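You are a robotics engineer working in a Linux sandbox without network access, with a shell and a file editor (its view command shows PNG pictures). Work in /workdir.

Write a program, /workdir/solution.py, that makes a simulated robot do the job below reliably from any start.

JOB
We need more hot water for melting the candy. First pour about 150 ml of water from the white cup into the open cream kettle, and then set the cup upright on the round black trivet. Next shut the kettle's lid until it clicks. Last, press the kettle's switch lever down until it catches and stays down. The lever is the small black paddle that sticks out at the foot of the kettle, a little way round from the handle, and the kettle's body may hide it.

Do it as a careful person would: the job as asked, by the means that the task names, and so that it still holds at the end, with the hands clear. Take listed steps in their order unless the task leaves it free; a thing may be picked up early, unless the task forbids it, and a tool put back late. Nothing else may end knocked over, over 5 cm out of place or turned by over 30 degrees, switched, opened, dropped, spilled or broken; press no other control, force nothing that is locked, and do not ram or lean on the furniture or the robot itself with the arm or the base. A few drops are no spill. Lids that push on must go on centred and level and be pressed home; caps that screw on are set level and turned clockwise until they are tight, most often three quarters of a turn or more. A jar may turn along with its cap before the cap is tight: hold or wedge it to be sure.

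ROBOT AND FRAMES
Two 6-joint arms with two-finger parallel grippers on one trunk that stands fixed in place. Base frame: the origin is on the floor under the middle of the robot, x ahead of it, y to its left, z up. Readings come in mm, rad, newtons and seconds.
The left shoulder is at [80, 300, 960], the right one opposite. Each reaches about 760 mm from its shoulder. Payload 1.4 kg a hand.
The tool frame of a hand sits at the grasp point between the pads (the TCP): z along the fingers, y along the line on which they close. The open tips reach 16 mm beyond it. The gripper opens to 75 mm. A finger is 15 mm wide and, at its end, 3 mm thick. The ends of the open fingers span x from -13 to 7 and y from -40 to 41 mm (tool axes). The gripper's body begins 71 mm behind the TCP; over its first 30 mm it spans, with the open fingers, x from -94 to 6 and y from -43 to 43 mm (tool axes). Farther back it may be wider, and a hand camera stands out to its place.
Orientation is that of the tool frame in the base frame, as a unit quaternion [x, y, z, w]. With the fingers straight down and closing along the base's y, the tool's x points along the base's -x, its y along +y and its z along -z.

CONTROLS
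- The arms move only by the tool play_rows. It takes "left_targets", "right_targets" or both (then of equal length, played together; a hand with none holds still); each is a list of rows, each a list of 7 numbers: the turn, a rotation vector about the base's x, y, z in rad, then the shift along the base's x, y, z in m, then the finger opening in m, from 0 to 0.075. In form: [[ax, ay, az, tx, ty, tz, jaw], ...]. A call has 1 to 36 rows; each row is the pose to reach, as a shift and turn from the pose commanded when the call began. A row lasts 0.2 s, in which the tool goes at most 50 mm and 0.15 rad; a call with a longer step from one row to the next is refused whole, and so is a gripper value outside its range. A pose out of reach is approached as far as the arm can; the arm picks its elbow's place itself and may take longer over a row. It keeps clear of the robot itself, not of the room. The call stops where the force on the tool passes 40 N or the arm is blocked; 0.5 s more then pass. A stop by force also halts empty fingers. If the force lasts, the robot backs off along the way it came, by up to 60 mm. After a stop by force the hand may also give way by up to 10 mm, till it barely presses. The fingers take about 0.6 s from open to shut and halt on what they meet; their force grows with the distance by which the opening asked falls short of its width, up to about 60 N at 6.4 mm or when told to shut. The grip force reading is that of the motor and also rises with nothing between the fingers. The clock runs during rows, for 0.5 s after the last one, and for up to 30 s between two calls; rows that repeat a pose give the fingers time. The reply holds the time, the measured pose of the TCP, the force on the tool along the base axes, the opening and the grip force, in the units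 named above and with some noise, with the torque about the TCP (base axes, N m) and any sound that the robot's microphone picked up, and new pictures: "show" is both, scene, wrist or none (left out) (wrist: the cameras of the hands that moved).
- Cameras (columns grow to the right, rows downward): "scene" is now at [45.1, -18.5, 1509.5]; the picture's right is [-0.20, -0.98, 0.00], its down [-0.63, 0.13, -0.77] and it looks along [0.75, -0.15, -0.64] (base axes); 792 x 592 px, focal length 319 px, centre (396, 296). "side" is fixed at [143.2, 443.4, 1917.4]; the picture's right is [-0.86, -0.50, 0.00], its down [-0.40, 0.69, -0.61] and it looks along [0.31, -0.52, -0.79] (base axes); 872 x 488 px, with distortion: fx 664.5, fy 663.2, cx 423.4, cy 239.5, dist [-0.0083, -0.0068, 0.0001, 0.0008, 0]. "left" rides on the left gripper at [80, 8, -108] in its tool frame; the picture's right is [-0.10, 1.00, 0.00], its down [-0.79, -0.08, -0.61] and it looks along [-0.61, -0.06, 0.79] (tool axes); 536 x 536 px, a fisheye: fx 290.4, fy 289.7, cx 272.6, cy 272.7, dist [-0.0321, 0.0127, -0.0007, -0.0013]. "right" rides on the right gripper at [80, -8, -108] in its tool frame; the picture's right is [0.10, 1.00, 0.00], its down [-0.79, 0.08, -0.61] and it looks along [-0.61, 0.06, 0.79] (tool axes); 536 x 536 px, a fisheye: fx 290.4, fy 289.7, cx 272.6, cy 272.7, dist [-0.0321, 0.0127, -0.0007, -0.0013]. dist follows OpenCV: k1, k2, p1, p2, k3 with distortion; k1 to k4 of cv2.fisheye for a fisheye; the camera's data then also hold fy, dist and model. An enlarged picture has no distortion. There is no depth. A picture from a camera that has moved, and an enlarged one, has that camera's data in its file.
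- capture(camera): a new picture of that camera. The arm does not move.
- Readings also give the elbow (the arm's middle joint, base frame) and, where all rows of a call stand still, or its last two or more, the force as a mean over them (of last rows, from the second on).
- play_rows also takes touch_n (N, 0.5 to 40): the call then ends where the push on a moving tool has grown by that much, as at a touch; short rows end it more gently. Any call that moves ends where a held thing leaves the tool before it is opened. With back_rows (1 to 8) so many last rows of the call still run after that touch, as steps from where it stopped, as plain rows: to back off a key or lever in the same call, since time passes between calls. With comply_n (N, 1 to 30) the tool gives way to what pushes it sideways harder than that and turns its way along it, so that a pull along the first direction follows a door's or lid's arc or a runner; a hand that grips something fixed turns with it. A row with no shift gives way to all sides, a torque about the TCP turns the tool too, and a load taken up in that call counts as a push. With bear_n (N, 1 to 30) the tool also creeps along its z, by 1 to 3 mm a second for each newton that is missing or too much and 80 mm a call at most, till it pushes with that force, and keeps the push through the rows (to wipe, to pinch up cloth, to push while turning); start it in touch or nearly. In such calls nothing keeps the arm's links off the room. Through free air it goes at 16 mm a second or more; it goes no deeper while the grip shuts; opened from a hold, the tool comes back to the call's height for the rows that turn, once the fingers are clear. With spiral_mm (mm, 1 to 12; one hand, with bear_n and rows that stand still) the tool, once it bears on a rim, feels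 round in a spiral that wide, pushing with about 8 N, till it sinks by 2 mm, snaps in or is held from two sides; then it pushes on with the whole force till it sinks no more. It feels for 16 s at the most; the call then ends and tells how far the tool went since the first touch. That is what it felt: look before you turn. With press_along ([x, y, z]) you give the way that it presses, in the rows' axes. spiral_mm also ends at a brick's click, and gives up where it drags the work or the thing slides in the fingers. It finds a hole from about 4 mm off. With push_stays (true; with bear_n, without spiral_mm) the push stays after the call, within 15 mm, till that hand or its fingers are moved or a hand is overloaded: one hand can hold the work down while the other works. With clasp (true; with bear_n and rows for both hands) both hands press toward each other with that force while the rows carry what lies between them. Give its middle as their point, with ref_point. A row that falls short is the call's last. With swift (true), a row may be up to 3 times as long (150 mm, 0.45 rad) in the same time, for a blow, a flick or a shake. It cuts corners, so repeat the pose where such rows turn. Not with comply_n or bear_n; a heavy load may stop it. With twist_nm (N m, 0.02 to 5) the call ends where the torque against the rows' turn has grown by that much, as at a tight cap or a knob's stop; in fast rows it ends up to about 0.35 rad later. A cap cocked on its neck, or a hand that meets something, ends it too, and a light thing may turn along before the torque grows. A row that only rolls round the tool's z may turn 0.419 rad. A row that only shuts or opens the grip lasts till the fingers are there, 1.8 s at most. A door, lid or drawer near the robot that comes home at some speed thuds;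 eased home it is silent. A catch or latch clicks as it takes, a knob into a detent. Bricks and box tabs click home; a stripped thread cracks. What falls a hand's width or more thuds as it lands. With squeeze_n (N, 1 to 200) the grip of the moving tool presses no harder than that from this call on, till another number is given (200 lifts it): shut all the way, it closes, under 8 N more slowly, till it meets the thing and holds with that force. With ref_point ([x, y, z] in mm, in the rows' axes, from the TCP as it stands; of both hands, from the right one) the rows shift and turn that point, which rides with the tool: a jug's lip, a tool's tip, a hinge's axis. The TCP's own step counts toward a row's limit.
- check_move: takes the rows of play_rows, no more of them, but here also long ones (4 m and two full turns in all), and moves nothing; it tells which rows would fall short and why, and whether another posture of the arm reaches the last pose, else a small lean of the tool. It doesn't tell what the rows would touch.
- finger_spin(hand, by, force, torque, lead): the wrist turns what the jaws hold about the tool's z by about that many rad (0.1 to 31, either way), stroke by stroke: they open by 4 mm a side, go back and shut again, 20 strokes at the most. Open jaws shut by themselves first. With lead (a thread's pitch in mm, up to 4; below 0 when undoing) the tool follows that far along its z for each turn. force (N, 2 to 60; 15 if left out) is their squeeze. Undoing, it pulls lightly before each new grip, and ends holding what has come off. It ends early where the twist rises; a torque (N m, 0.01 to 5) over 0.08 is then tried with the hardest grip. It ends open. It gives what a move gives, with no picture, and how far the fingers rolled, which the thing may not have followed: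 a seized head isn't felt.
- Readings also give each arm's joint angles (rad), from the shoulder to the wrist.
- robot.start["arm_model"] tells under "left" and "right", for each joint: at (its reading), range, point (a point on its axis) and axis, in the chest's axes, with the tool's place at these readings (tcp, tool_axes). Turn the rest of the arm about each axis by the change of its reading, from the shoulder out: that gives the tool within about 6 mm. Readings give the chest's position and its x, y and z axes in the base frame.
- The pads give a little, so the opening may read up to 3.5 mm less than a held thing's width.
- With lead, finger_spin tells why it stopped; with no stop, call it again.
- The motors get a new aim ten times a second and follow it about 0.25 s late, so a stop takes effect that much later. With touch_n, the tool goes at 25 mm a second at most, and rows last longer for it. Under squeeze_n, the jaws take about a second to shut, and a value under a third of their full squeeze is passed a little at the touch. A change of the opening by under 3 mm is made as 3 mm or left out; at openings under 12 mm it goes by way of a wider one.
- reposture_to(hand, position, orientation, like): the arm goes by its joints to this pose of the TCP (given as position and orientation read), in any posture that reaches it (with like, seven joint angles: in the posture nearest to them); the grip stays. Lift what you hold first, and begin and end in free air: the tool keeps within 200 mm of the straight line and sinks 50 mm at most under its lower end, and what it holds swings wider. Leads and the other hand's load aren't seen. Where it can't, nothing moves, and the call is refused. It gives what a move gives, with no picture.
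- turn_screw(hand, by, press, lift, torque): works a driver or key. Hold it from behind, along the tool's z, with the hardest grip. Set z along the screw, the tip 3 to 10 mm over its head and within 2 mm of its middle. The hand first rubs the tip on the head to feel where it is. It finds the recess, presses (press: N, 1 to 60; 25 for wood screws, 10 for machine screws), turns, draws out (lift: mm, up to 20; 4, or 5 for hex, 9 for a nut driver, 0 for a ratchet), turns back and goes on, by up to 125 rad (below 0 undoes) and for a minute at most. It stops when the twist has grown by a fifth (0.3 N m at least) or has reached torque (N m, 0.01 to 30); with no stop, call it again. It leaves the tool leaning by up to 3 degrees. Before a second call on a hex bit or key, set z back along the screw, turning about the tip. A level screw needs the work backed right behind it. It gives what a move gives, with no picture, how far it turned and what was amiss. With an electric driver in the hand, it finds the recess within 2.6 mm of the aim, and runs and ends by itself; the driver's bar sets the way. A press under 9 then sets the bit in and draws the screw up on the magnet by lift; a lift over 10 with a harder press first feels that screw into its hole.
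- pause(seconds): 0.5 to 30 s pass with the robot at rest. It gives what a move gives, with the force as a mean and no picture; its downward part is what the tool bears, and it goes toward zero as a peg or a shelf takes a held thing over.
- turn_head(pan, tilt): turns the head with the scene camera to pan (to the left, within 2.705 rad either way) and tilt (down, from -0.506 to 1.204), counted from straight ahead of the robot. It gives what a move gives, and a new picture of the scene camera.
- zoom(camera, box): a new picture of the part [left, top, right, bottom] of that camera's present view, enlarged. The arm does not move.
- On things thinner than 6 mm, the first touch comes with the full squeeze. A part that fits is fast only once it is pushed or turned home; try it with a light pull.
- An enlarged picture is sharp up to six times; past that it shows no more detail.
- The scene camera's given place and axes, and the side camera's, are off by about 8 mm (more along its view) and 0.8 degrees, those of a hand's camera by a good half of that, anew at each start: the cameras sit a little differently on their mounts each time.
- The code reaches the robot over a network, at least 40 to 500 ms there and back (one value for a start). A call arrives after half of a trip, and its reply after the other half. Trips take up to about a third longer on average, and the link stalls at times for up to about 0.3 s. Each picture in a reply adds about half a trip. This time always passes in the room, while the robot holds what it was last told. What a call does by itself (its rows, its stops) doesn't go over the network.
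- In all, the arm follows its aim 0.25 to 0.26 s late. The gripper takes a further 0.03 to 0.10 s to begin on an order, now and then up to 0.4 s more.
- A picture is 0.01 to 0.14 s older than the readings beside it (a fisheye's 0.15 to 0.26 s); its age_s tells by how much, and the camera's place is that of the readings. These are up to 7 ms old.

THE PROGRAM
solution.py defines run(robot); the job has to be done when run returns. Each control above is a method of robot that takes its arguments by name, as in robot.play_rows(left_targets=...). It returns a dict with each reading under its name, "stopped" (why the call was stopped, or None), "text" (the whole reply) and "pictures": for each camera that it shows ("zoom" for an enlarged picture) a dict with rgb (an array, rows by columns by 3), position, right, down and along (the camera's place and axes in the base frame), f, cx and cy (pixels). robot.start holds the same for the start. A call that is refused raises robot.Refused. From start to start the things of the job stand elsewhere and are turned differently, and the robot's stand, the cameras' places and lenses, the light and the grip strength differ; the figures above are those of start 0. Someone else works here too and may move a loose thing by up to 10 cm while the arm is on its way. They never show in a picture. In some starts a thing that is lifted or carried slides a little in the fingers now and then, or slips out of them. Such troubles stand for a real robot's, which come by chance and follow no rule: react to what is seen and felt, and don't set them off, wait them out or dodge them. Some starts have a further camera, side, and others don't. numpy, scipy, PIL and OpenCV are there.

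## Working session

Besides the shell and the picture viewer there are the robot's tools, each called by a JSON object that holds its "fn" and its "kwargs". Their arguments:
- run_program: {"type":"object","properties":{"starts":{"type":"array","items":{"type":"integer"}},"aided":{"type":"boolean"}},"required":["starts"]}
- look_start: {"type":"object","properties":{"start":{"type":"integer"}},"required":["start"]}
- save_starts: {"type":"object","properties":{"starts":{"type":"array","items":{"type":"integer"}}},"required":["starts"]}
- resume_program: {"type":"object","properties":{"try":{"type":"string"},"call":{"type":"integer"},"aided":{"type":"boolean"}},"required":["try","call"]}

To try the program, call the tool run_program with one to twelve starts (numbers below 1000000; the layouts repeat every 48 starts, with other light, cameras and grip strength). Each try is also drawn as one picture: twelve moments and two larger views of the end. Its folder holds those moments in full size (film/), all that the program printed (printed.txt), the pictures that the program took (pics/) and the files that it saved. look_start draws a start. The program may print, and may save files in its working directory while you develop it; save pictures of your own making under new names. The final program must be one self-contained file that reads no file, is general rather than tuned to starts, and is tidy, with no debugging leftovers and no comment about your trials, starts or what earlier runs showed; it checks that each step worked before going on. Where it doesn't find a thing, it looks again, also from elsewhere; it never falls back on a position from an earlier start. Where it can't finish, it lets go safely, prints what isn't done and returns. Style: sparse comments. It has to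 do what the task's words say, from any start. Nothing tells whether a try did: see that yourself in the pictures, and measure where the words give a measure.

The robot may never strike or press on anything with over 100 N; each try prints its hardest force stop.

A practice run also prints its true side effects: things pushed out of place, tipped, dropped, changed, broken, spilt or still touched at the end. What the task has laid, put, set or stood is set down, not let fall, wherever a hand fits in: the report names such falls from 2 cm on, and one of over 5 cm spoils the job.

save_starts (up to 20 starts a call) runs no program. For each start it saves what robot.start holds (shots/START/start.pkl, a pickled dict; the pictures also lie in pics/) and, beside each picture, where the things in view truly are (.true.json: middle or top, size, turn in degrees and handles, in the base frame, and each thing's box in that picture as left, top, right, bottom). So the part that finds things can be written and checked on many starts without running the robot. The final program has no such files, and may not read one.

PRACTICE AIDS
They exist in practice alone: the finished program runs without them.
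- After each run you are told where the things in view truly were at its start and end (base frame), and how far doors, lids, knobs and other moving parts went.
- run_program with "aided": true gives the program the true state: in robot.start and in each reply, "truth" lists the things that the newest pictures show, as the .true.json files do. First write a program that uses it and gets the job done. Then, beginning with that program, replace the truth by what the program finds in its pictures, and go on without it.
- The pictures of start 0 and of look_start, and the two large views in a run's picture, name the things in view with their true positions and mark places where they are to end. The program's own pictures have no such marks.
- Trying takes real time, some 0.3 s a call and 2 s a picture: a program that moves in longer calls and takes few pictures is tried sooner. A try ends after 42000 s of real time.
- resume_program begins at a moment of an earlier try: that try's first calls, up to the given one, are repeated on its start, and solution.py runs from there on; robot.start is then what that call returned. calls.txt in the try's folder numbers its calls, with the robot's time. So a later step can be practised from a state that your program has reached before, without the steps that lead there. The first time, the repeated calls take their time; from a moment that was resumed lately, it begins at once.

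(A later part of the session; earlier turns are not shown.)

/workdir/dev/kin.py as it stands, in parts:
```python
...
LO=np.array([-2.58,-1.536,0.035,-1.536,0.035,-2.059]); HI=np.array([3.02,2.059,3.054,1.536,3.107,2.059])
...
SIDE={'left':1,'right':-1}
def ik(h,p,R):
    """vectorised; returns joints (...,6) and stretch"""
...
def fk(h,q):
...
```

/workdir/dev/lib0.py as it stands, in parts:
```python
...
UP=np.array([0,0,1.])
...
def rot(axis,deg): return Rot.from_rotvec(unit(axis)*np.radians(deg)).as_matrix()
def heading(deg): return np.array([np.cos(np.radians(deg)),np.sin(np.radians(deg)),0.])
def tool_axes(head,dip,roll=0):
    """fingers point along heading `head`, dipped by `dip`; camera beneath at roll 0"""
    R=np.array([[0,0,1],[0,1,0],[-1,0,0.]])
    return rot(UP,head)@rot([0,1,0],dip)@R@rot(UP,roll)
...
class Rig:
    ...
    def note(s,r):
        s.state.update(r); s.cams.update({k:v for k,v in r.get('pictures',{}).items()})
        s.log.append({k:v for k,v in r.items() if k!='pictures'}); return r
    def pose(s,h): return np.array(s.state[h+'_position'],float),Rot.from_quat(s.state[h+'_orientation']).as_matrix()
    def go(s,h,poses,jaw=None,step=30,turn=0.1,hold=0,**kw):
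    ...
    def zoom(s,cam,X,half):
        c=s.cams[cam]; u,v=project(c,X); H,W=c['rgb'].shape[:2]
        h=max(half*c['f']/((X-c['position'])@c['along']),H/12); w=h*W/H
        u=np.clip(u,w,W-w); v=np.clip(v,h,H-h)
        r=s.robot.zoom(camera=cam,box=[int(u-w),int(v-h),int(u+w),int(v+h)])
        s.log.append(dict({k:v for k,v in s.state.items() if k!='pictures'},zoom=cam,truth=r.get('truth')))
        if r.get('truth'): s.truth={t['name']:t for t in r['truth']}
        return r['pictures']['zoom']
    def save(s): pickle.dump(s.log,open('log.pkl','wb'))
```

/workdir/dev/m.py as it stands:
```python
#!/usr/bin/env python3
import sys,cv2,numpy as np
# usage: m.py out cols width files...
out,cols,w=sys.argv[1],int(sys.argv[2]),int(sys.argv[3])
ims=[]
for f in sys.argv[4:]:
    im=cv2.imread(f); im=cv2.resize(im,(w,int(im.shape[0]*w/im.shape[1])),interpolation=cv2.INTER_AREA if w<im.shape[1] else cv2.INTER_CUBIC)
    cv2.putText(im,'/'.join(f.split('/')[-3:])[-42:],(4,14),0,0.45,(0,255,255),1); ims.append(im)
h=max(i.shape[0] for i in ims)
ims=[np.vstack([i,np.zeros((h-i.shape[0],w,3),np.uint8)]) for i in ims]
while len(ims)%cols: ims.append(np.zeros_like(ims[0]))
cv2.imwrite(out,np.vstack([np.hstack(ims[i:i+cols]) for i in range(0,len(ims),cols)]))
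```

View /workdir/v/a.png

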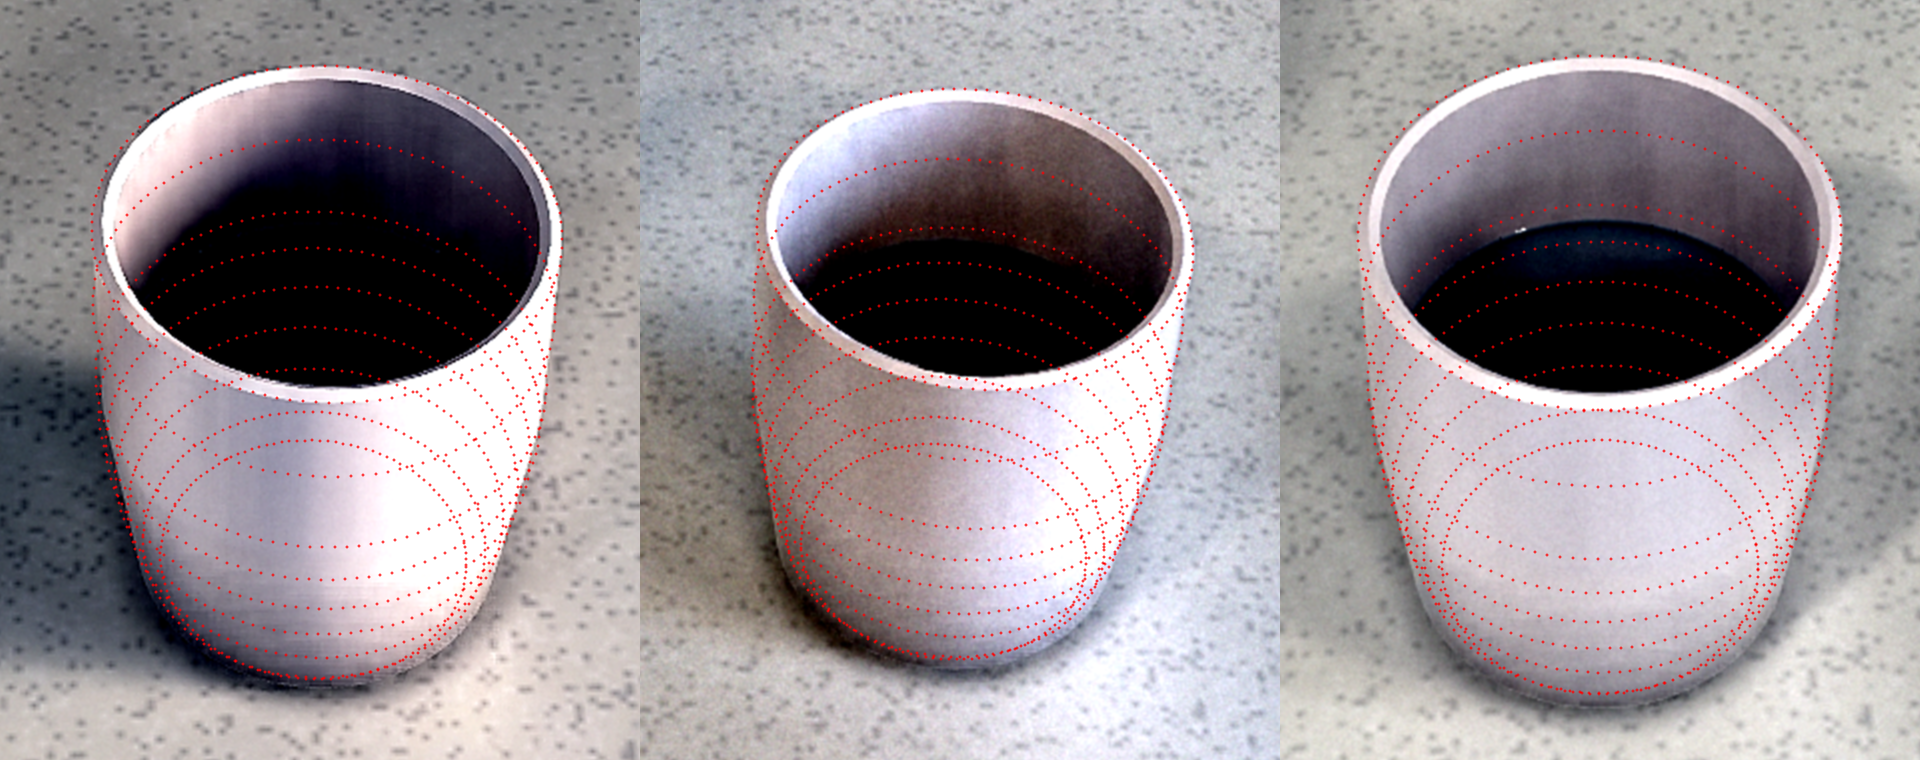

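```bash
cd /workdir/dev; cat > geo.py <<'E'
from kin import *
import itertools
def hand_balls(h):
    s=SIDE[h]
    B=[(2,0,8,7),(-3,0,-8,11),(-8,0,-25,16),(-24,0,-35,16)]
    B+=[(x,y,-55,17) for x in(-8,-35) for y in(-13,13)]
    B+=[(x,y,-84,20) for x in(-12,-44,-76) for y in(-34,0,34)]
    B+=[(-44,0,z,31) for z in(-120,-145,-168)]+[(-80,0,-116,22)]
    B+=[(86,8*s,-117,21),(55,6*s,-122,9),(30,4*s,-126,9),(5,0,-130,9)]
    return np.array(B,float)
def seg(P,a,b):
    a,b=np.array(a,float),np.array(b,float); t=np.clip((P-a)@(b-a)/((b-a)@(b-a)),0,1); return np.linalg.norm(P-a-t[...,None]*(b-a),axis=-1)
def kettle_dist(P,K,yaw,lid=82):
    Q=(P-[K[0],K[1],910])@rot(UP,yaw); r=np.hypot(Q[...,0],Q[...,1]); z=Q[...,2]
    def box(a,b): return np.hypot(np.maximum(a,0),np.maximum(b,0))+np.minimum(np.maximum(a,b),0)
    d=box(r-np.interp(z,[25,212],[78,60]),z-213)
    d=np.minimum(d,box(r-90,z-23)); d=np.minimum(d,seg(Q,[-55,0,195],[-68,0,203])-11)
    H=[[60,0,195],[110,0,195],[129,0,175],[129,0,80],[115,0,62],[75,0,62]]
    for a,b in zip(H,H[1:]): d=np.minimum(d,seg(Q,a,b)-12)
    L=(Q-[61.7,0,215])@rot([0,1,0],lid)
    d=np.minimum(d,box(np.maximum(np.hypot(L[...,0]+61.7,L[...,1])-60,-108-L[...,0]),abs(L[...,2]-1)-6))
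    return np.minimum(d,np.linalg.norm(L-[-74,0,19],axis=-1)-12)
def grip(alpha,s):
    """tool pose in the cup frame (origin rim centre, pinch on +x)"""
    R=tool_axes(90*s,alpha); return np.array([41,0,-14.])+R[:,2]*0,R
def cup_pose(K,phi,theta,beta):
    f=heading(phi); C=rot(np.cross(UP,f),theta)@rot(UP,phi-beta)
    back=np.interp(theta,[35,46,75],[35,28,18]); edge=62+18*np.exp(-((phi-110+180)%360-180)**2/800)
    lip=np.array([K[0],K[1],1122+min(16+(edge-back)/np.tan(np.radians(theta)),70)])-f*back
    return lip-C@heading(beta)*42,C
E
cat > t3.py <<'E'
from geo import *
Ks=[(561,50),(561,150),(611,0),(611,100),(611,150),(611,200),(661,50)]
ths=[38,46,60,78]; phis=np.arange(0,360,10); betas=np.arange(70,291,10)
for K in Ks:
  cp=[[[cup_pose(K,ph,th,b) for th in ths] for b in betas] for ph in phis]
  O=np.array([[[x[0] for x in a] for a in b] for b in cp]); C=np.array([[[x[1] for x in a] for a in b] for b in cp])
  rim=np.array([heading(a)*44+[0,0,z] for a in range(0,360,20) for z in(0,-45,-85)])
  cd=kettle_dist(O[...,None,:]+np.einsum('...ij,nj->...ni',C,rim),K,110).min((-1,-2))
  for h in('right','left'):
    B=hand_balls(h); line=''
    for al in(30,40,50,60,70):
      best=None
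      for s in(1,-1):
        g,G=grip(al,s); p=O+C@g; R=C@G; q,d=ik(h,p,R)
        jm=np.minimum(q-LO,HI-q)[...,[0,1,3,4,5]].min((-1,-2)); d=d.max(-1)
        cl=(kettle_dist(p[...,None,:]+np.einsum('...ij,nj->...ni',R,B[:,:3]),K,110)-B[:,3]).min((-1,-2))
        sc=np.where((jm>.12)&(cl>18)&(cd>6),d,999); i=np.unravel_index(sc.argmin(),sc.shape)
        if best is None or sc[i]<best[0]: best=(sc[i],s,phis[i[0]],betas[i[1]])
      line+=' | a%d d%.0f s%+d ph%d b%d'%(al,*best)
    print(K,h[0],line)
E
python3 t3.py
```

```text
(561, 50) r  | a30 d528 s+1 ph170 b210 | a40 d548 s+1 ph180 b220 | a50 d560 s+1 ph190 b240 | a60 d999 s+1 ph0 b70 | a70 d999 s+1 ph0 b70
(561, 50) l  | a30 d616 s+1 ph170 b210 | a40 d622 s+1 ph180 b220 | a50 d635 s+1 ph190 b230 | a60 d999 s+1 ph0 b70 | a70 d999 s+1 ph0 b70
(561, 150) r  | a30 d570 s+1 ph170 b210 | a40 d592 s+1 ph180 b220 | a50 d606 s+1 ph190 b240 | a60 d999 s+1 ph0 b70 | a70 d999 s+1 ph0 b70
(561, 150) l  | a30 d557 s+1 ph170 b210 | a40 d566 s+1 ph180 b220 | a50 d582 s+1 ph190 b230 | a60 d999 s+1 ph0 b70 | a70 d999 s+1 ph0 b70
(611, 0) r  | a30 d549 s+1 ph170 b210 | a40 d568 s+1 ph180 b220 | a50 d578 s+1 ph190 b240 | a60 d999 s+1 ph0 b70 | a70 d999 s+1 ph0 b70
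(611, 0) l  | a30 d677 s+1 ph170 b210 | a40 d682 s+1 ph180 b220 | a50 d694 s+1 ph190 b230 | a60 d999 s+1 ph0 b70 | a70 d999 s+1 ph0 b70
(611, 100) r  | a30 d583 s+1 ph170 b210 | a40 d603 s+1 ph180 b220 | a50 d616 s+1 ph190 b240 | a60 d999 s+1 ph0 b70 | a70 d999 s+1 ph0 b70
(611, 100) l  | a30 d614 s+1 ph170 b210 | a40 d623 s+1 ph180 b220 | a50 d638 s+1 ph190 b230 | a60 d999 s+1 ph0 b70 | a70 d999 s+1 ph0 b70
(611, 150) r  | a30 d604 s+1 ph170 b210 | a40 d626 s+1 ph180 b220 | a50 d639 s+1 ph190 b240 | a60 d999 s+1 ph0 b70 | a70 d999 s+1 ph0 b70
(611, 150) l  | a30 d590 s+1 ph170 b210 | a40 d599 s+1 ph180 b220 | a50 d615 s+1 ph190 b230 | a60 d999 s+1 ph0 b70 | a70 d999 s+1 ph0 b70
(611, 200) r  | a30 d629 s+1 ph170 b210 | a40 d651 s+1 ph180 b220 | a50 d665 s+1 ph190 b240 | a60 d999 s+1 ph0 b70 | a70 d999 s+1 ph0 b70
(611, 200) l  | a30 d569 s+1 ph170 b210 | a40 d579 s+1 ph180 b220 | a50 d596 s+1 ph190 b230 | a60 d999 s+1 ph0 b70 | a70 d999 s+1 ph0 b70
(661, 50) r  | a30 d603 s+1 ph170 b210 | a40 d622 s+1 ph180 b220 | a50 d632 s+1 ph190 b240 | a60 d999 s+1 ph0 b70 | a70 d999 s+1 ph0 b70
(661, 50) l  | a30 d675 s+1 ph170 b210 | a40 d682 s+1 ph180 b220 | a50 d696 s+1 ph190 b230 | a60 d999 s+1 ph0 b70 | a70 d999 s+1 ph0 b70
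```

```bash
cd /workdir/dev; cat > t4.py <<'E'
from geo import *
np.set_printoptions(precision=2,suppress=True,linewidth=170)
K=(561,50);h='right';B=hand_balls(h)
rim=np.array([heading(a)*44+[0,0,z] for a in range(0,360,20) for z in(0,-45,-85)])
for ph,b,s in((110,180,1),(130,180,1),(90,150,1),(40,90,1)):
  for th in(38,46,60,78):
    O,C=cup_pose(K,ph,th,b); g,G=grip(30,s); p=O+C@g;R=C@G;q,d=ik(h,p,R)
    print(ph,b,th,p,R[:,2],q,'%.0f'%d,'%.0f'%(kettle_dist(p+B[:,:3]@R.T,K,110)-B[:,3]).min(),'%.0f'%kettle_dist(O+rim@C.T,K,110).min())
E
python3 t4.py
```

```text
110 180 38 [ 597.64  -50.66 1232.07] [ 0.92  0.01 -0.39] [ 0.61  0.78  0.24  1.03  2.12 -0.47] 566 64 8
110 180 46 [ 593.74  -39.95 1238.2 ] [ 0.94 -0.04 -0.35] [ 0.66  0.8   0.24  0.98  2.22 -0.59] 565 48 14
110 180 60 [ 587.27  -22.17 1235.69] [ 0.96 -0.11 -0.25] [ 0.73  0.85  0.24  0.85  2.38 -0.83] 551 10 20
110 180 78 [ 577.74    4.   1229.45] [ 0.98 -0.16 -0.1 ] [ 0.8   0.95  0.24  0.57  2.53 -1.24] 527 -12 17
130 180 38 [ 629.85  -32.05 1229.04] [ 0.86  0.32 -0.39] [ 0.52  0.8   0.24  0.94  1.72 -0.67] 566 71 14
130 180 46 [ 622.53  -23.33 1231.36] [ 0.89  0.28 -0.35] [ 0.57  0.81  0.24  0.89  1.82 -0.78] 554 50 18
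130 180 60 [ 610.36   -8.83 1231.6 ] [ 0.94  0.22 -0.25] [ 0.64  0.84  0.24  0.76  1.97 -1.  ] 530 13 20
130 180 78 [ 592.46   12.5  1227.95] [ 0.98  0.18 -0.1 ] [ 0.73  0.64  0.8   0.25  2.11 -1.33] 496 -17 15
90 150 38 [ 581.5   -52.79 1225.66] [ 0.75  0.03 -0.66] [ 0.58  0.76  0.24  1.37  1.97 -0.41] 621 72 16
90 150 46 [ 581.5   -41.91 1227.41] [ 0.75 -0.06 -0.66] [ 0.63  0.78  0.24  1.41  2.08 -0.46] 634 53 19
90 150 60 [ 581.5   -24.05 1226.84] [ 0.75 -0.22 -0.63] [ 0.7   0.83  0.24  1.47  2.28 -0.54] 653 20 20
90 150 78 [ 581.5     2.19 1222.58] [ 0.75 -0.4  -0.53] [ 0.78  0.91  0.24  1.54  2.52 -0.62] 672 -16 16
40 90 38 [ 530.05  -29.49 1189.88] [ 0.29  0.24 -0.93] [ 0.51  0.79  0.24  1.73  1.5  -0.17] 666 57 16
40 90 46 [ 535.84  -24.63 1191.36] [ 0.19  0.16 -0.97] [ 0.53  0.83  0.24  1.84  1.53 -0.17] 700 56 16
40 90 60 [ 544.23  -17.59 1189.81] [ 0. -0. -1.] [ 0.54  0.89  0.24  2.01  1.57 -0.16] 749 39 14
40 90 78 [ 556.39   -7.39 1185.53] [-0.24 -0.2  -0.95] [ 0.56  0.99  0.24  2.22  1.61 -0.14] 802 15 14
```

```bash
cd /workdir/dev; cat > t3.py <<'E'
from geo import *
def cup_pose(K,phi,theta,beta):
    f=heading(phi); C=rot(np.cross(UP,f),theta)@rot(UP,phi-beta)
    back=np.interp(theta,[35,46,75],[42,38,34]); edge=62+18*np.exp(-((phi-110+180)%360-180)**2/800)
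    lip=np.array([K[0],K[1],1122+min(14+(edge-back)/np.tan(np.radians(theta)),70)])-f*back
    return lip-C@heading(beta)*42,C
Ks=[(561,50),(561,150),(611,0),(611,100),(611,150),(611,200),(661,50)]
ths=[42,55,66,75]; phis=np.arange(0,360,10); betas=np.arange(40,321,10)
for K in Ks:
  cp=[[[cup_pose(K,ph,th,b) for th in ths] for b in betas] for ph in phis]
  O=np.array([[[x[0] for x in a] for a in b] for b in cp]); C=np.array([[[x[1] for x in a] for a in b] for b in cp])
  rim=np.array([heading(a)*r+[0,0,z] for a in range(0,360,20) for z,r in((0,44),(-45,44),(-90,36))])
  cd=kettle_dist(O[...,None,:]+np.einsum('...ij,nj->...ni',C,rim),K,110).min(-1)
  for h in('right','left'):
    B=hand_balls(h)
    for al in(20,35):
      S=[]
      for s in(1,-1):
        g,G=grip(al,s); g[2]=-4 if al<30 else -9; p=O+C@g; R=C@G; q,d=ik(h,p,R)
        jm=np.minimum(q-LO,HI-q)[...,[0,1,3,4,5]].min(-1)
        cl=(kettle_dist(p[...,None,:]+np.einsum('...ij,nj->...ni',R,B[:,:3]),K,110)-B[:,3]).min(-1)
        S.append(np.where((jm>.08)&(cl>8)&(cd>3),d,999))
      line=''
      sc=min(S,key=lambda x:x.min((0,1)).max()); s=1 if sc is S[0] else -1
      for t,th in enumerate(ths):
        i=np.unravel_index(sc[...,t].argmin(),sc.shape[:2]); line+=' | d%.0f ph%d b%d'%(sc[i][t],phis[i[0]],betas[i[1]])
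      print(K,h[0],al,'%+d'%s,line)
E
python3 t3.py
```

```text
(561, 50) r 20 +1  | d447 ph160 b240 | d429 ph150 b230 | d418 ph150 b230 | d410 ph150 b220
(561, 50) r 35 +1  | d480 ph170 b250 | d450 ph170 b250 | d433 ph170 b240 | d424 ph170 b230
(561, 50) l 20 +1  | d423 ph120 b240 | d437 ph140 b230 | d451 ph150 b230 | d460 ph140 b200
(561, 50) l 35 +1  | d456 ph110 b240 | d445 ph150 b240 | d457 ph160 b230 | d460 ph160 b220
(561, 150) r 20 +1  | d503 ph160 b240 | d485 ph160 b230 | d476 ph160 b220 | d468 ph160 b220
(561, 150) r 35 +1  | d534 ph180 b250 | d506 ph180 b250 | d491 ph180 b240 | d482 ph170 b230
(561, 150) l 20 +1  | d385 ph120 b240 | d387 ph150 b240 | d393 ph150 b230 | d402 ph150 b220
(561, 150) l 35 +1  | d426 ph110 b240 | d401 ph150 b240 | d406 ph160 b230 | d405 ph160 b220
(611, 0) r 20 +1  | d462 ph150 b240 | d444 ph150 b230 | d433 ph150 b230 | d426 ph150 b220
(611, 0) r 35 +1  | d494 ph160 b250 | d464 ph170 b250 | d449 ph170 b250 | d441 ph170 b230
(611, 0) l 20 +1  | d483 ph120 b240 | d502 ph140 b230 | d519 ph150 b230 | d524 ph140 b200
(611, 0) l 35 +1  | d511 ph110 b240 | d507 ph150 b240 | d523 ph160 b230 | d527 ph160 b220
(611, 100) r 20 +1  | d509 ph160 b240 | d493 ph150 b230 | d482 ph150 b220 | d475 ph150 b220
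(611, 100) r 35 +1  | d540 ph170 b250 | d513 ph180 b250 | d498 ph170 b240 | d489 ph170 b230
(611, 100) l 20 +1  | d440 ph120 b240 | d448 ph140 b230 | d458 ph150 b230 | d468 ph140 b200
(611, 100) l 35 +1  | d475 ph110 b240 | d459 ph150 b240 | d468 ph160 b230 | d468 ph160 b220
(611, 150) r 20 +1  | d537 ph160 b240 | d521 ph160 b230 | d511 ph150 b220 | d504 ph150 b220
(611, 150) r 35 +1  | d568 ph170 b250 | d541 ph180 b250 | d527 ph170 b240 | d517 ph170 b230
(611, 150) l 20 +1  | d424 ph120 b240 | d427 ph140 b230 | d433 ph150 b230 | d441 ph150 b220
(611, 150) l 35 +1  | d462 ph110 b240 | d439 ph150 b240 | d445 ph160 b230 | d444 ph160 b220
(611, 200) r 20 +1  | d567 ph160 b230 | d551 ph160 b230 | d542 ph160 b220 | d535 ph160 b220
(611, 200) r 35 +1  | d597 ph180 b250 | d572 ph180 b250 | d558 ph180 b240 | d549 ph170 b230
(611, 200) l 20 +1  | d412 ph120 b240 | d410 ph140 b230 | d413 ph150 b230 | d419 ph150 b220
(611, 200) l 35 +1  | d452 ph130 b240 | d425 ph150 b240 | d427 ph160 b230 | d425 ph160 b220
(661, 50) r 20 +1  | d523 ph150 b240 | d506 ph150 b230 | d497 ph150 b220 | d490 ph150 b220
(661, 50) r 35 +1  | d554 ph170 b250 | d526 ph170 b250 | d512 ph170 b240 | d504 ph170 b230
(661, 50) l 20 +1  | d498 ph120 b240 | d512 ph140 b230 | d525 ph150 b230 | d531 ph140 b200
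(661, 50) l 35 +1  | d528 ph110 b240 | d520 ph150 b240 | d531 ph160 b230 | d533 ph160 b220
```

```bash
cd /workdir; cat > dev/lib1.py <<'E'
def joints(g,h): return np.delete(g.state[h+'_joint angles'],2)
def jmove(g,h,targets,**kw):
    q=ik(h,*g.pose(h))[0]; poses=[]
    for p,R in targets:
        q1,d=ik(h,p,R); assert d<514 and (q1>LO).all() and (q1<HI).all(),(q1,d)
        n=int(np.ceil(abs(q1-q).max()/0.07))+1
        for k in range(1,n+1): poses.append(fk(h,q+(q1-q)*k/n)[:2])
        q=q1
    return g.go(h,poses,step=45,turn=.14,**kw)
def settle(g,h,p,R,n=2,**kw):
    for k in range(n): r=g.go(h,[(p,R)],hold=1,**kw)
    return r
def say(g,h,tag):
    r=g.state; p,R=g.pose(h)
    ex=[l for l in r['text'].split('\n') if not l.startswith(('left_','right_','chest','clock','head')) and 'allow a turn' not in l]
    print(tag,p,'z',np.round(R[:,2],2),'F',r[h+'_ft_force'],'open',r[h+'_opening'],r[h+'_grasp_force'],*ex)
def tcup(g):
    t=g.truth.get('white cup'); print('   cup',t and (t['centre'],t['tilt'],t['foot_top_z']))
E
cat > dev/mk.sh <<'E'
#!/bin/bash
cd /workdir; cat dev/lib0.py dev/kin.py dev/lib1.py dev/$1 | grep -v '^from lib0' > solution.py
E
chmod +x dev/mk.sh
cat > dev/e3.py <<'E'
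def run(robot):
    g=Rig(robot); h='right'
    T={t['name']:t for t in robot.start['truth']}
    c=np.array(T['white cup']['centre']); c[2]=910
    R=tool_axes(10,5); f=heading(10)
    pre=c-f*75+UP*40
    jmove(g,h,[(np.array([330,-330,1080.]),tool_axes(-5,40)),(pre+[-10,-60,80],tool_axes(10,15)),(pre,R)]); say(g,h,'pre')
    settle(g,h,pre,R,show='wrist'); say(g,h,'pre')
    p=c-f*42+UP*25; settle(g,h,p,R); say(g,h,'near')
    g.go(h,[(p-UP*30,R)],step=3,touch_n=5); say(g,h,'touch')
    p=g.pose(h)[0]+UP*3
    settle(g,h,p,R,show='wrist'); say(g,h,'up')
    g.zoom('scene',c+UP*40,80); g.zoom('side',c+UP*40,90); tcup(g)
    for k in range(3):
        p=p+f*12; g.go(h,[(p,R)],step=4); say(g,h,'in'); g.zoom('scene',c+UP*40,80); tcup(g)
    g.go(h,[g.pose(h)],jaw=0,hold=3,show='wrist'); say(g,h,'shut'); g.zoom('side',c+UP*40,90); tcup(g)
    g.go(h,[(p+UP*20,R)],step=4,hold=3); say(g,h,'lift'); g.zoom('scene',c+UP*40,80); tcup(g)
    g.note(robot.pause(seconds=8)); say(g,h,'wait'); g.zoom('side',c+UP*40,90); tcup(g); robot.capture(camera='right')
    g.save()
E
dev/mk.sh e3.py
```

```text
(no output)
```

{"fn": "run_program", "kwargs": {"starts": [3], "aided": true}}

```text
start 3: the program crashed; ended at 0 s after 0 calls; force stops 0; side effects: none; picture: runs/006_start3/film.png
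truly, at the start (base frame, mm): white cup middle [399.0, -149.0, 958.0], turned 136.0 degrees; kettle middle [550.0, 80.0, 1024.0], turned 110.0 degrees; trivet middle [542.0, -342.0, 919.0], turned 69.0 degrees; kettle lid middle [542.0, 100.0, 1182.0], turned to 82.0 degrees (shut 0.0, open 82.0); kettle switch middle [633.0, 135.0, 948.0], turned to 0.0 degrees (shut 0.0, open 14.0); hob four zone key middle [422.0, 393.0, 916.0], slid to -0.0 (shut 0.0, open 2.0); hob three zone key middle [422.0, 433.0, 916.0], slid to -0.0 (shut 0.0, open 2.0); oven temperature dial middle [315.0, 353.0, 816.0], turned to -0.0 degrees (shut 0.0, open 260.0); hob two zone key middle [422.0, 473.0, 916.0], slid to -0.0 (shut 0.0, open 2.0); hob one zone key middle [422.0, 513.0, 916.0], slid to -0.0 (shut 0.0, open 2.0); hob plus key middle [422.0, 573.0, 916.0], slid to -0.0 (shut 0.0, open 2.0); hob minus key middle [422.0, 613.0, 916.0], slid to -0.0 (shut 0.0, open 2.0); kettle base middle [561.0, 50.0, 921.0], turned -71.0 degrees; hob power key middle [422.0, 653.0, 916.0], slid to -0.0 (shut 0.0, open 2.0); oven mode dial middle [315.0, 693.0, 816.0], turned to -0.0 degrees (shut 0.0, open 270.0)
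truly, at the end (base frame, mm): white cup middle [399.0, -149.0, 958.0], turned 136.0 degrees; kettle middle [550.0, 80.0, 1024.0], turned 110.0 degrees; trivet middle [542.0, -342.0, 919.0], turned 69.0 degrees; kettle lid middle [542.0, 100.0, 1182.0], turned to 82.0 degrees (shut 0.0, open 82.0); kettle switch middle [633.0, 135.0, 948.0], turned to 0.0 degrees (shut 0.0, open 14.0); hob four zone key middle [422.0, 393.0, 916.0], slid to -0.0 (shut 0.0, open 2.0); hob three zone key middle [422.0, 433.0, 916.0], slid to -0.0 (shut 0.0, open 2.0); oven temperature dial middle [315.0, 353.0, 816.0], turned to -0.0 degrees (shut 0.0, open 260.0); hob two zone key middle [422.0, 473.0, 916.0], slid to -0.0 (shut 0.0, open 2.0); hob one zone key middle [422.0, 513.0, 916.0], slid to -0.0 (shut 0.0, open 2.0); hob plus key middle [422.0, 573.0, 916.0], slid to -0.0 (shut 0.0, open 2.0); hob minus key middle [422.0, 613.0, 916.0], slid to -0.0 (shut 0.0, open 2.0); kettle base middle [561.0, 50.0, 921.0], turned -71.0 degrees; hob power key middle [422.0, 653.0, 916.0], slid to -0.0 (shut 0.0, open 2.0); oven mode dial middle [315.0, 693.0, 816.0], turned to -0.0 degrees (shut 0.0, open 270.0)
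truly, parts that move: kettle lid turns from 0 (shut) to 82 (open) degrees: 82 at the start, 82 to 82 on the way, 82 at the end; kettle switch turns from 0 (shut) to 14 (open) degrees: 0 at the start, 0 to 0 on the way, 0 at the end; hob four zone key slides from 0 (shut) to 2 (open) mm: -0 at the start, -0 to -0 on the way, -0 at the end; hob three zone key slides from 0 (shut) to 2 (open) mm: -0 at the start, -0 to -0 on the way, -0 at the end; oven temperature dial turns from 0 (shut) to 260 (open) degrees: -0 at the start, -0 to -0 on the way, -0 at the end; hob two zone key slides from 0 (shut) to 2 (open) mm: -0 at the start, -0 to -0 on the way, -0 at the end; hob one zone key slides from 0 (shut) to 2 (open) mm: -0 at the start, -0 to -0 on the way, -0 at the end; hob plus key slides from 0 (shut) to 2 (open) mm: -0 at the start, -0 to -0 on the way, -0 at the end
Traceback (most recent call last):
  File "solution.py", line 109, in run
    jmove(g,h,[(np.array([330,-330,1080.]),tool_axes(-5,40)),(pre+[-10,-60,80],tool_axes(10,15)),(pre,R)]); say(g,h,'pre')
    ~~~~~^^^^^^^^^^^^^^^^^^^^^^^^^^^^^^^^^^^^^^^^^^^^^^^^^^^^^^^^^^^^^^^^^^^^^^^^^^^^^^^^^^^^^^^^^^^^^^^^^
  File "solution.py", line 89, in jmove
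    q1,d=ik(h,p,R); assert d<514 and (q1>LO).all() and (q1<HI).all(),(q1,d)
                           ^^^^^^^^^^^^^^^^^^^^^^^^^^^^^^^^^^^^^^^^^
AssertionError: (array([ 0.80458454, -0.45688134,  3.06856133, -0.93302544,  2.19807594,
        0.06346807]), np.float64(81.33647264267795))
```

{"fn": "run_program", "kwargs": {"starts": [15], "aided": true}}

```text
start 15: the program ran to its end; ended at 38 s after 24 calls; force stops 0; side effects: white cup is still touched; picture: runs/007_start15/film.png
truly, at the start (base frame, mm): white cup middle [427.0, -19.0, 958.0], turned -75.0 degrees; kettle middle [600.0, 180.0, 1024.0], turned 110.0 degrees; trivet middle [472.0, -222.0, 919.0], turned -154.0 degrees; kettle lid middle [592.0, 200.0, 1182.0], turned to 82.0 degrees (shut 0.0, open 82.0); kettle switch middle [683.0, 235.0, 948.0], turned to 0.0 degrees (shut 0.0, open 14.0); oven temperature dial middle [365.0, 453.0, 816.0], turned to -0.0 degrees (shut 0.0, open 260.0); hob four zone key middle [472.0, 493.0, 916.0], slid to -0.0 (shut 0.0, open 2.0); hob three zone key middle [472.0, 533.0, 916.0], slid to -0.0 (shut 0.0, open 2.0); hob two zone key middle [472.0, 573.0, 916.0], slid to -0.0 (shut 0.0, open 2.0); kettle base middle [611.0, 150.0, 921.0], turned -71.0 degrees; hob one zone key middle [472.0, 613.0, 916.0], slid to -0.0 (shut 0.0, open 2.0); hob plus key middle [472.0, 673.0, 916.0], slid to -0.0 (shut 0.0, open 2.0)
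truly, at the end (base frame, mm): white cup middle [445.0, -10.0, 958.0], turned -75.0 degrees; kettle middle [600.0, 180.0, 1024.0], turned 110.0 degrees; trivet middle [472.0, -222.0, 919.0], turned -154.0 degrees; kettle lid middle [592.0, 200.0, 1182.0], turned to 82.0 degrees (shut 0.0, open 82.0); kettle switch middle [683.0, 235.0, 948.0], turned to 0.0 degrees (shut 0.0, open 14.0); oven temperature dial middle [365.0, 453.0, 816.0], turned to -0.0 degrees (shut 0.0, open 260.0); hob four zone key middle [472.0, 493.0, 916.0], slid to -0.0 (shut 0.0, open 2.0); kettle base middle [611.0, 150.0, 921.0], turned -71.0 degrees; hob three zone key middle [472.0, 533.0, 916.0], slid to -0.0 (shut 0.0, open 2.0); hob two zone key middle [472.0, 573.0, 916.0], slid to -0.0 (shut 0.0, open 2.0); hob one zone key middle [472.0, 613.0, 916.0], slid to -0.0 (shut 0.0, open 2.0); hob plus key middle [472.0, 673.0, 916.0], slid to -0.0 (shut 0.0, open 2.0); kitchen unit cupboard door middle [427.0, 45.0, 515.0], turned to 0.0 degrees (shut 0.0, open 94.0); sponge middle [790.0, -270.0, 926.0]
truly, parts that move: kettle lid turns from 0 (shut) to 82 (open) degrees: 82 at the start, 82 to 82 on the way, 82 at the end; kettle switch turns from 0 (shut) to 14 (open) degrees: 0 at the start, 0 to 0 on the way, 0 at the end; oven temperature dial turns from 0 (shut) to 260 (open) degrees: -0 at the start, -0 to -0 on the way, -0 at the end; hob four zone key slides from 0 (shut) to 2 (open) mm: -0 at the start, -0 to -0 on the way, -0 at the end; hob three zone key slides from 0 (shut) to 2 (open) mm: -0 at the start, -0 to -0 on the way, -0 at the end; hob two zone key slides from 0 (shut) to 2 (open) mm: -0 at the start, -0 to -0 on the way, -0 at the end; hob one zone key slides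 from 0 (shut) to 2 (open) mm: -0 at the start, -0 to -0 on the way, -0 at the end; hob plus key slides from 0 (shut) to 2 (open) mm: -0 at the start, -0 to -0 on the way, -0 at the end
pre [353.2 -30.8 952.5] z [ 0.98  0.17 -0.09] F [0.4, -0.5, 3.0] open 75.0 0.1
pre [352.8 -32.9 947. ] z [ 0.98  0.17 -0.09] F [1.5, 1.7, -2.1] open 75.0 0.1
near [386.1 -26.4 935.9] z [ 0.98  0.17 -0.09] F [-1.4, -2.3, 1.5] open 75.0 0.1
stopped stopped in row 9 (right hand): the force on the tool changed by as much as was asked; the commanded pose now lies on the row's line, as far along as the tool got
touch [387.9 -22.7 918.4] z [ 0.98  0.17 -0.08] F [-0.5, 0.7, -2.9] open 75.0 0.0 stopped in row 9 (right hand): the force on the tool changed by as much as was asked; the commanded pose now lies on the row's line, as far along as the tool got
up [387.2 -24.3 919.2] z [ 0.98  0.17 -0.09] F [-0.6, -0.6, -3.6] open 75.0 0.1
   cup ([427.0, -19.0, 958.0], 0, [910.0, 1005.0])
in [397.7 -21.1 924.6] z [ 0.98  0.18 -0.09] F [-4.9, -4.1, 2.8] open 75.0 0.1
   cup ([427.0, -19.0, 958.0], 0, [910.0, 1005.0])
in [411.3 -18.7 923.4] z [ 0.98  0.16 -0.08] F [-3.7, -3.2, 2.4] open 75.0 0.1
   cup ([432.0, -15.0, 958.0], 0, [910.0, 1005.0])
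in [423.6 -14.5 922.5] z [ 0.98  0.18 -0.09] F [-3.8, -2.7, 1.7] open 75.0 0.1
   cup ([444.0, -11.0, 958.0], 0, [910.0, 1005.0])
shut [423.9 -13.9 922.1] z [ 0.98  0.18 -0.09] F [-2.6, -1.7, -0.2] open 72.2 50.5
   cup ([446.0, -9.0, 958.0], 0, [910.0, 1005.0])
lift [422.  -16.2 924.1] z [ 0.97  0.18 -0.13] F [0.9, 0.8, -4.7] open 71.7 48.2
   cup ([445.0, -10.0, 958.0], 1, [910.0, 1007.0])
wait [422.  -16.2 924.1] z [ 0.97  0.18 -0.13] F [-0.1, 0.5, -4.5] open 71.7 48.9
   cup ([445.0, -10.0, 958.0], 1, [910.0, 1007.0])
```

```bash
cd /workdir; P=runs/007_start15/pics; ls $P/*png | xargs -n1 basename | tr '\n' ' '; dev/m.py v/a.png 4 480 $(ls $P/*right.png | tail -4) $(ls $P/*zoom.png)
```

```text
000_left.png 000_right.png 000_scene.png 000_side.png 004_right.png 005_right.png 010_right.png 011_right.png 013_zoom.png 014_zoom.png 016_zoom.png 018_zoom.png 021_zoom.png 022_right.png 023_zoom.png 025_zoom.png 028_zoom.png 029_right.png 
```

View /workdir/v/a.png

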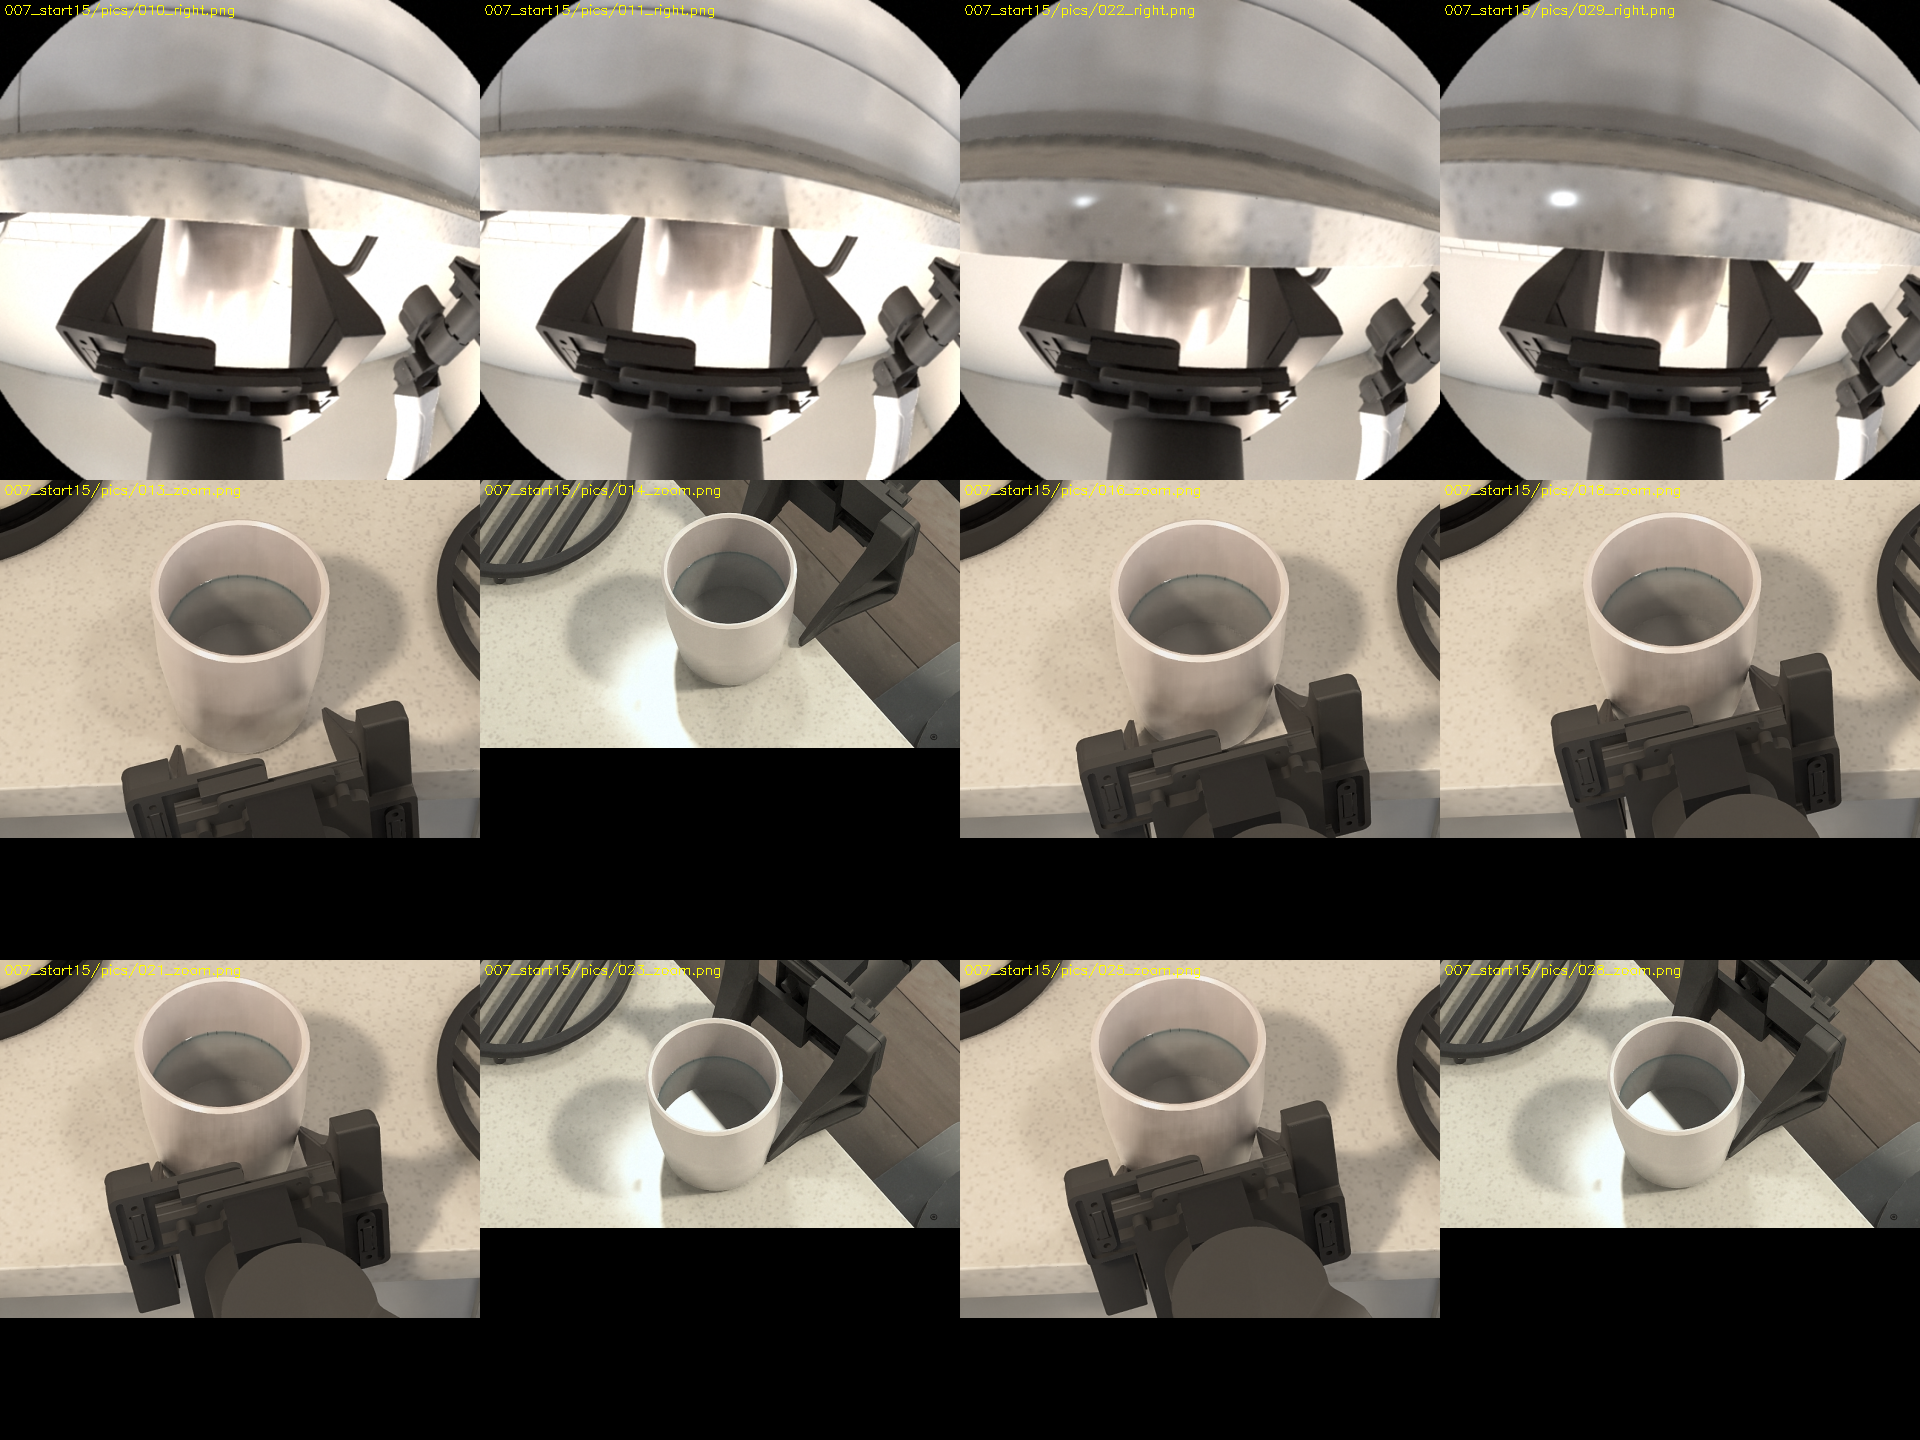

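```bash
cd /workdir; tail -4 runs/007_start15/calls.txt; cat > dev/e4.py <<'E'
def run(robot):
    g=Rig(robot); h='right'; g.note(robot.pause(seconds=0.5)); g.jaw[h]=0
    g.note(robot.capture(camera='side')); g.note(robot.capture(camera='scene'))
    p,R=g.pose(h); R=tool_axes(10,5)
    def look(): 
        a,A=g.pose(h); g.zoom('side',a+A[:,2]*20-A[:,0]*30,90); tcup(g)
        t=g.truth.get('white cup'); print('     in tool',np.round((np.array(t['centre'])-a)@A))
    for k in range(3):
        g.go(h,[(p+UP*15,R)],step=4,hold=1); say(g,h,'lift'); look()
    g.note(robot.pause(seconds=20)); say(g,h,'wait'); look()
    for dip,roll in((-15,0),(25,0),(5,-30),(5,0)):
        g.go(h,[(p+UP*(70 if dip<0 else 40)-[30,0,0],tool_axes(10,dip,roll))],step=10,turn=.05,hold=1); say(g,h,'tilt'); look()
    g.save()
E
dev/mk.sh e4.py
```

```text
21 29.1 s zoom
22 37.8 s pause
23 38.0 s zoom
24 38.2 s capture
```

{"fn": "resume_program", "kwargs": {"try": "007_start15", "call": 22, "aided": true}}

```text
start 15: the program ran to its end; ended at 77 s after 19 calls; force stops 0; side effects: spilled 3 ml or g; something was spilt; picture: runs/008_start15/film.png
truly, at the start (base frame, mm): white cup middle [427.0, -19.0, 958.0], turned -75.0 degrees; kettle middle [600.0, 180.0, 1024.0], turned 110.0 degrees; trivet middle [472.0, -222.0, 919.0], turned -154.0 degrees; kettle lid middle [592.0, 200.0, 1182.0], turned to 82.0 degrees (shut 0.0, open 82.0); kettle switch middle [683.0, 235.0, 948.0], turned to 0.0 degrees (shut 0.0, open 14.0); oven temperature dial middle [365.0, 453.0, 816.0], turned to -0.0 degrees (shut 0.0, open 260.0); hob four zone key middle [472.0, 493.0, 916.0], slid to -0.0 (shut 0.0, open 2.0); hob three zone key middle [472.0, 533.0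, 916.0], slid to -0.0 (shut 0.0, open 2.0); hob two zone key middle [472.0, 573.0, 916.0], slid to -0.0 (shut 0.0, open 2.0); kettle base middle [611.0, 150.0, 921.0], turned -71.0 degrees; hob one zone key middle [472.0, 613.0, 916.0], slid to -0.0 (shut 0.0, open 2.0); hob plus key middle [472.0, 673.0, 916.0], slid to -0.0 (shut 0.0, open 2.0)
truly, at the end (base frame, mm): white cup middle [482.0, -7.0, 958.0], turned -58.0 degrees; kettle middle [600.0, 180.0, 1024.0], turned 110.0 degrees; trivet middle [472.0, -222.0, 919.0], turned -154.0 degrees; kettle lid middle [592.0, 200.0, 1182.0], turned to 82.0 degrees (shut 0.0, open 82.0); kettle switch middle [683.0, 235.0, 948.0], turned to 0.0 degrees (shut 0.0, open 14.0); oven temperature dial middle [365.0, 453.0, 816.0], turned to -0.0 degrees (shut 0.0, open 260.0); hob four zone key middle [472.0, 493.0, 916.0], slid to -0.0 (shut 0.0, open 2.0); kettle base middle [611.0, 150.0, 921.0], turned -71.0 degrees; hob three zone key middle [472.0, 533.0, 916.0], slid to -0.0 (shut 0.0, open 2.0); hob two zone key middle [472.0, 573.0, 916.0], slid to -0.0 (shut 0.0, open 2.0); hob one zone key middle [472.0, 613.0, 916.0], slid to -0.0 (shut 0.0, open 2.0); hob plus key middle [472.0, 673.0, 916.0], slid to -0.0 (shut 0.0, open 2.0)
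truly, parts that move: kettle lid turns from 0 (shut) to 82 (open) degrees: 82 at the start, 82 to 82 on the way, 82 at the end; kettle switch turns from 0 (shut) to 14 (open) degrees: 0 at the start, 0 to 0 on the way, 0 at the end; oven temperature dial turns from 0 (shut) to 260 (open) degrees: -0 at the start, -0 to -0 on the way, -0 at the end; hob four zone key slides from 0 (shut) to 2 (open) mm: -0 at the start, -0 to -0 on the way, -0 at the end; hob three zone key slides from 0 (shut) to 2 (open) mm: -0 at the start, -0 to -0 on the way, -0 at the end; hob two zone key slides from 0 (shut) to 2 (open) mm: -0 at the start, -0 to -0 on the way, -0 at the end; hob one zone key slides from 0 (shut) to 2 (open) mm: -0 at the start, -0 to -0 on the way, -0 at the end; hob plus key slides from 0 (shut) to 2 (open) mm: -0 at the start, -0 to -0 on the way, -0 at the end
lift [420.7 -18.2 924.9] z [ 0.98  0.17 -0.13] F [1.8, 1.9, -5.6] open 71.7 48.5
   cup ([445.0, -13.0, 959.0], 2, [909.0, 1008.0])
     in tool [-37.  -0.  20.]
lift [420.7 -20.7 927.7] z [ 0.98  0.16 -0.12] F [2.3, 1.2, -5.5] open 71.7 48.4
   cup ([445.0, -16.0, 961.0], 2, [911.0, 1011.0])
     in tool [-36.  -1.  20.]
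lift [422.6 -18.2 936.7] z [ 0.98  0.17 -0.09] F [0.4, -0.4, -4.9] open 71.7 48.3
   cup ([446.0, -15.0, 971.0], 2, [922.0, 1020.0])
     in tool [-36.  -1.  20.]
wait [428.  -12.9 968.5] z [0.99 0.16 0.  ] F [0.0, -0.2, -2.4] open 0.0 38.2
   cup ([482.0, -7.0, 958.0], 0, [910.0, 1005.0])
     in tool [10. -4. 54.]
stopped stopped in row 1 (right hand): the held thing left the tool; the commanded pose is now the measured one
tilt [427.8 -12.2 971.5] z [0.99 0.16 0.01] F [1.2, 1.8, -0.6] open 0.0 39.8 stopped in row 1 (right hand): the held thing left the tool; the commanded pose is now the measured one
   cup ([482.0, -7.0, 958.0], 0, [910.0, 1005.0])
     in tool [14. -5. 54.]
tilt [391.8 -19.6 957.7] z [ 0.89  0.14 -0.43] F [0.0, -0.4, -2.6] open 0.0 39.2
   cup ([482.0, -7.0, 958.0], 0, [910.0, 1005.0])
     in tool [-39.  -2.  82.]
tilt [393.5 -12.4 974.4] z [ 0.98  0.19 -0.08] F [0.3, -0.6, 2.6] open 0.0 39.0
   cup ([482.0, -7.0, 958.0], 0, [910.0, 1005.0])
     in tool [14. -6. 89.]
tilt [389.9 -15.  958.2] z [ 0.98  0.18 -0.09] F [-0.1, 3.0, -0.9] open 0.0 39.2
   cup ([482.0, -7.0, 958.0], 0, [910.0, 1005.0])
     in tool [-8. -9. 92.]
```

```bash
cd /workdir; cat > dev/e4.py <<'E'
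def run(robot):
    g=Rig(robot); h='right'; g.note(robot.pause(seconds=0.5)); g.jaw[h]=0
    p,R=g.pose(h)
    g.go(h,[(p+UP*34,rot([0,1,0],-4)@R)],step=4,hold=1)
    for k in range(16):
        r=g.note(robot.pause(seconds=2)); print(r['clock'],r['right_opening'],r['right_grasp_force'],r['right_position'][2],r['right_torque'],r['right_mean force'])
        if r['right_opening']<5: break
E
dev/mk.sh e4.py
```

```text
(no output)
```

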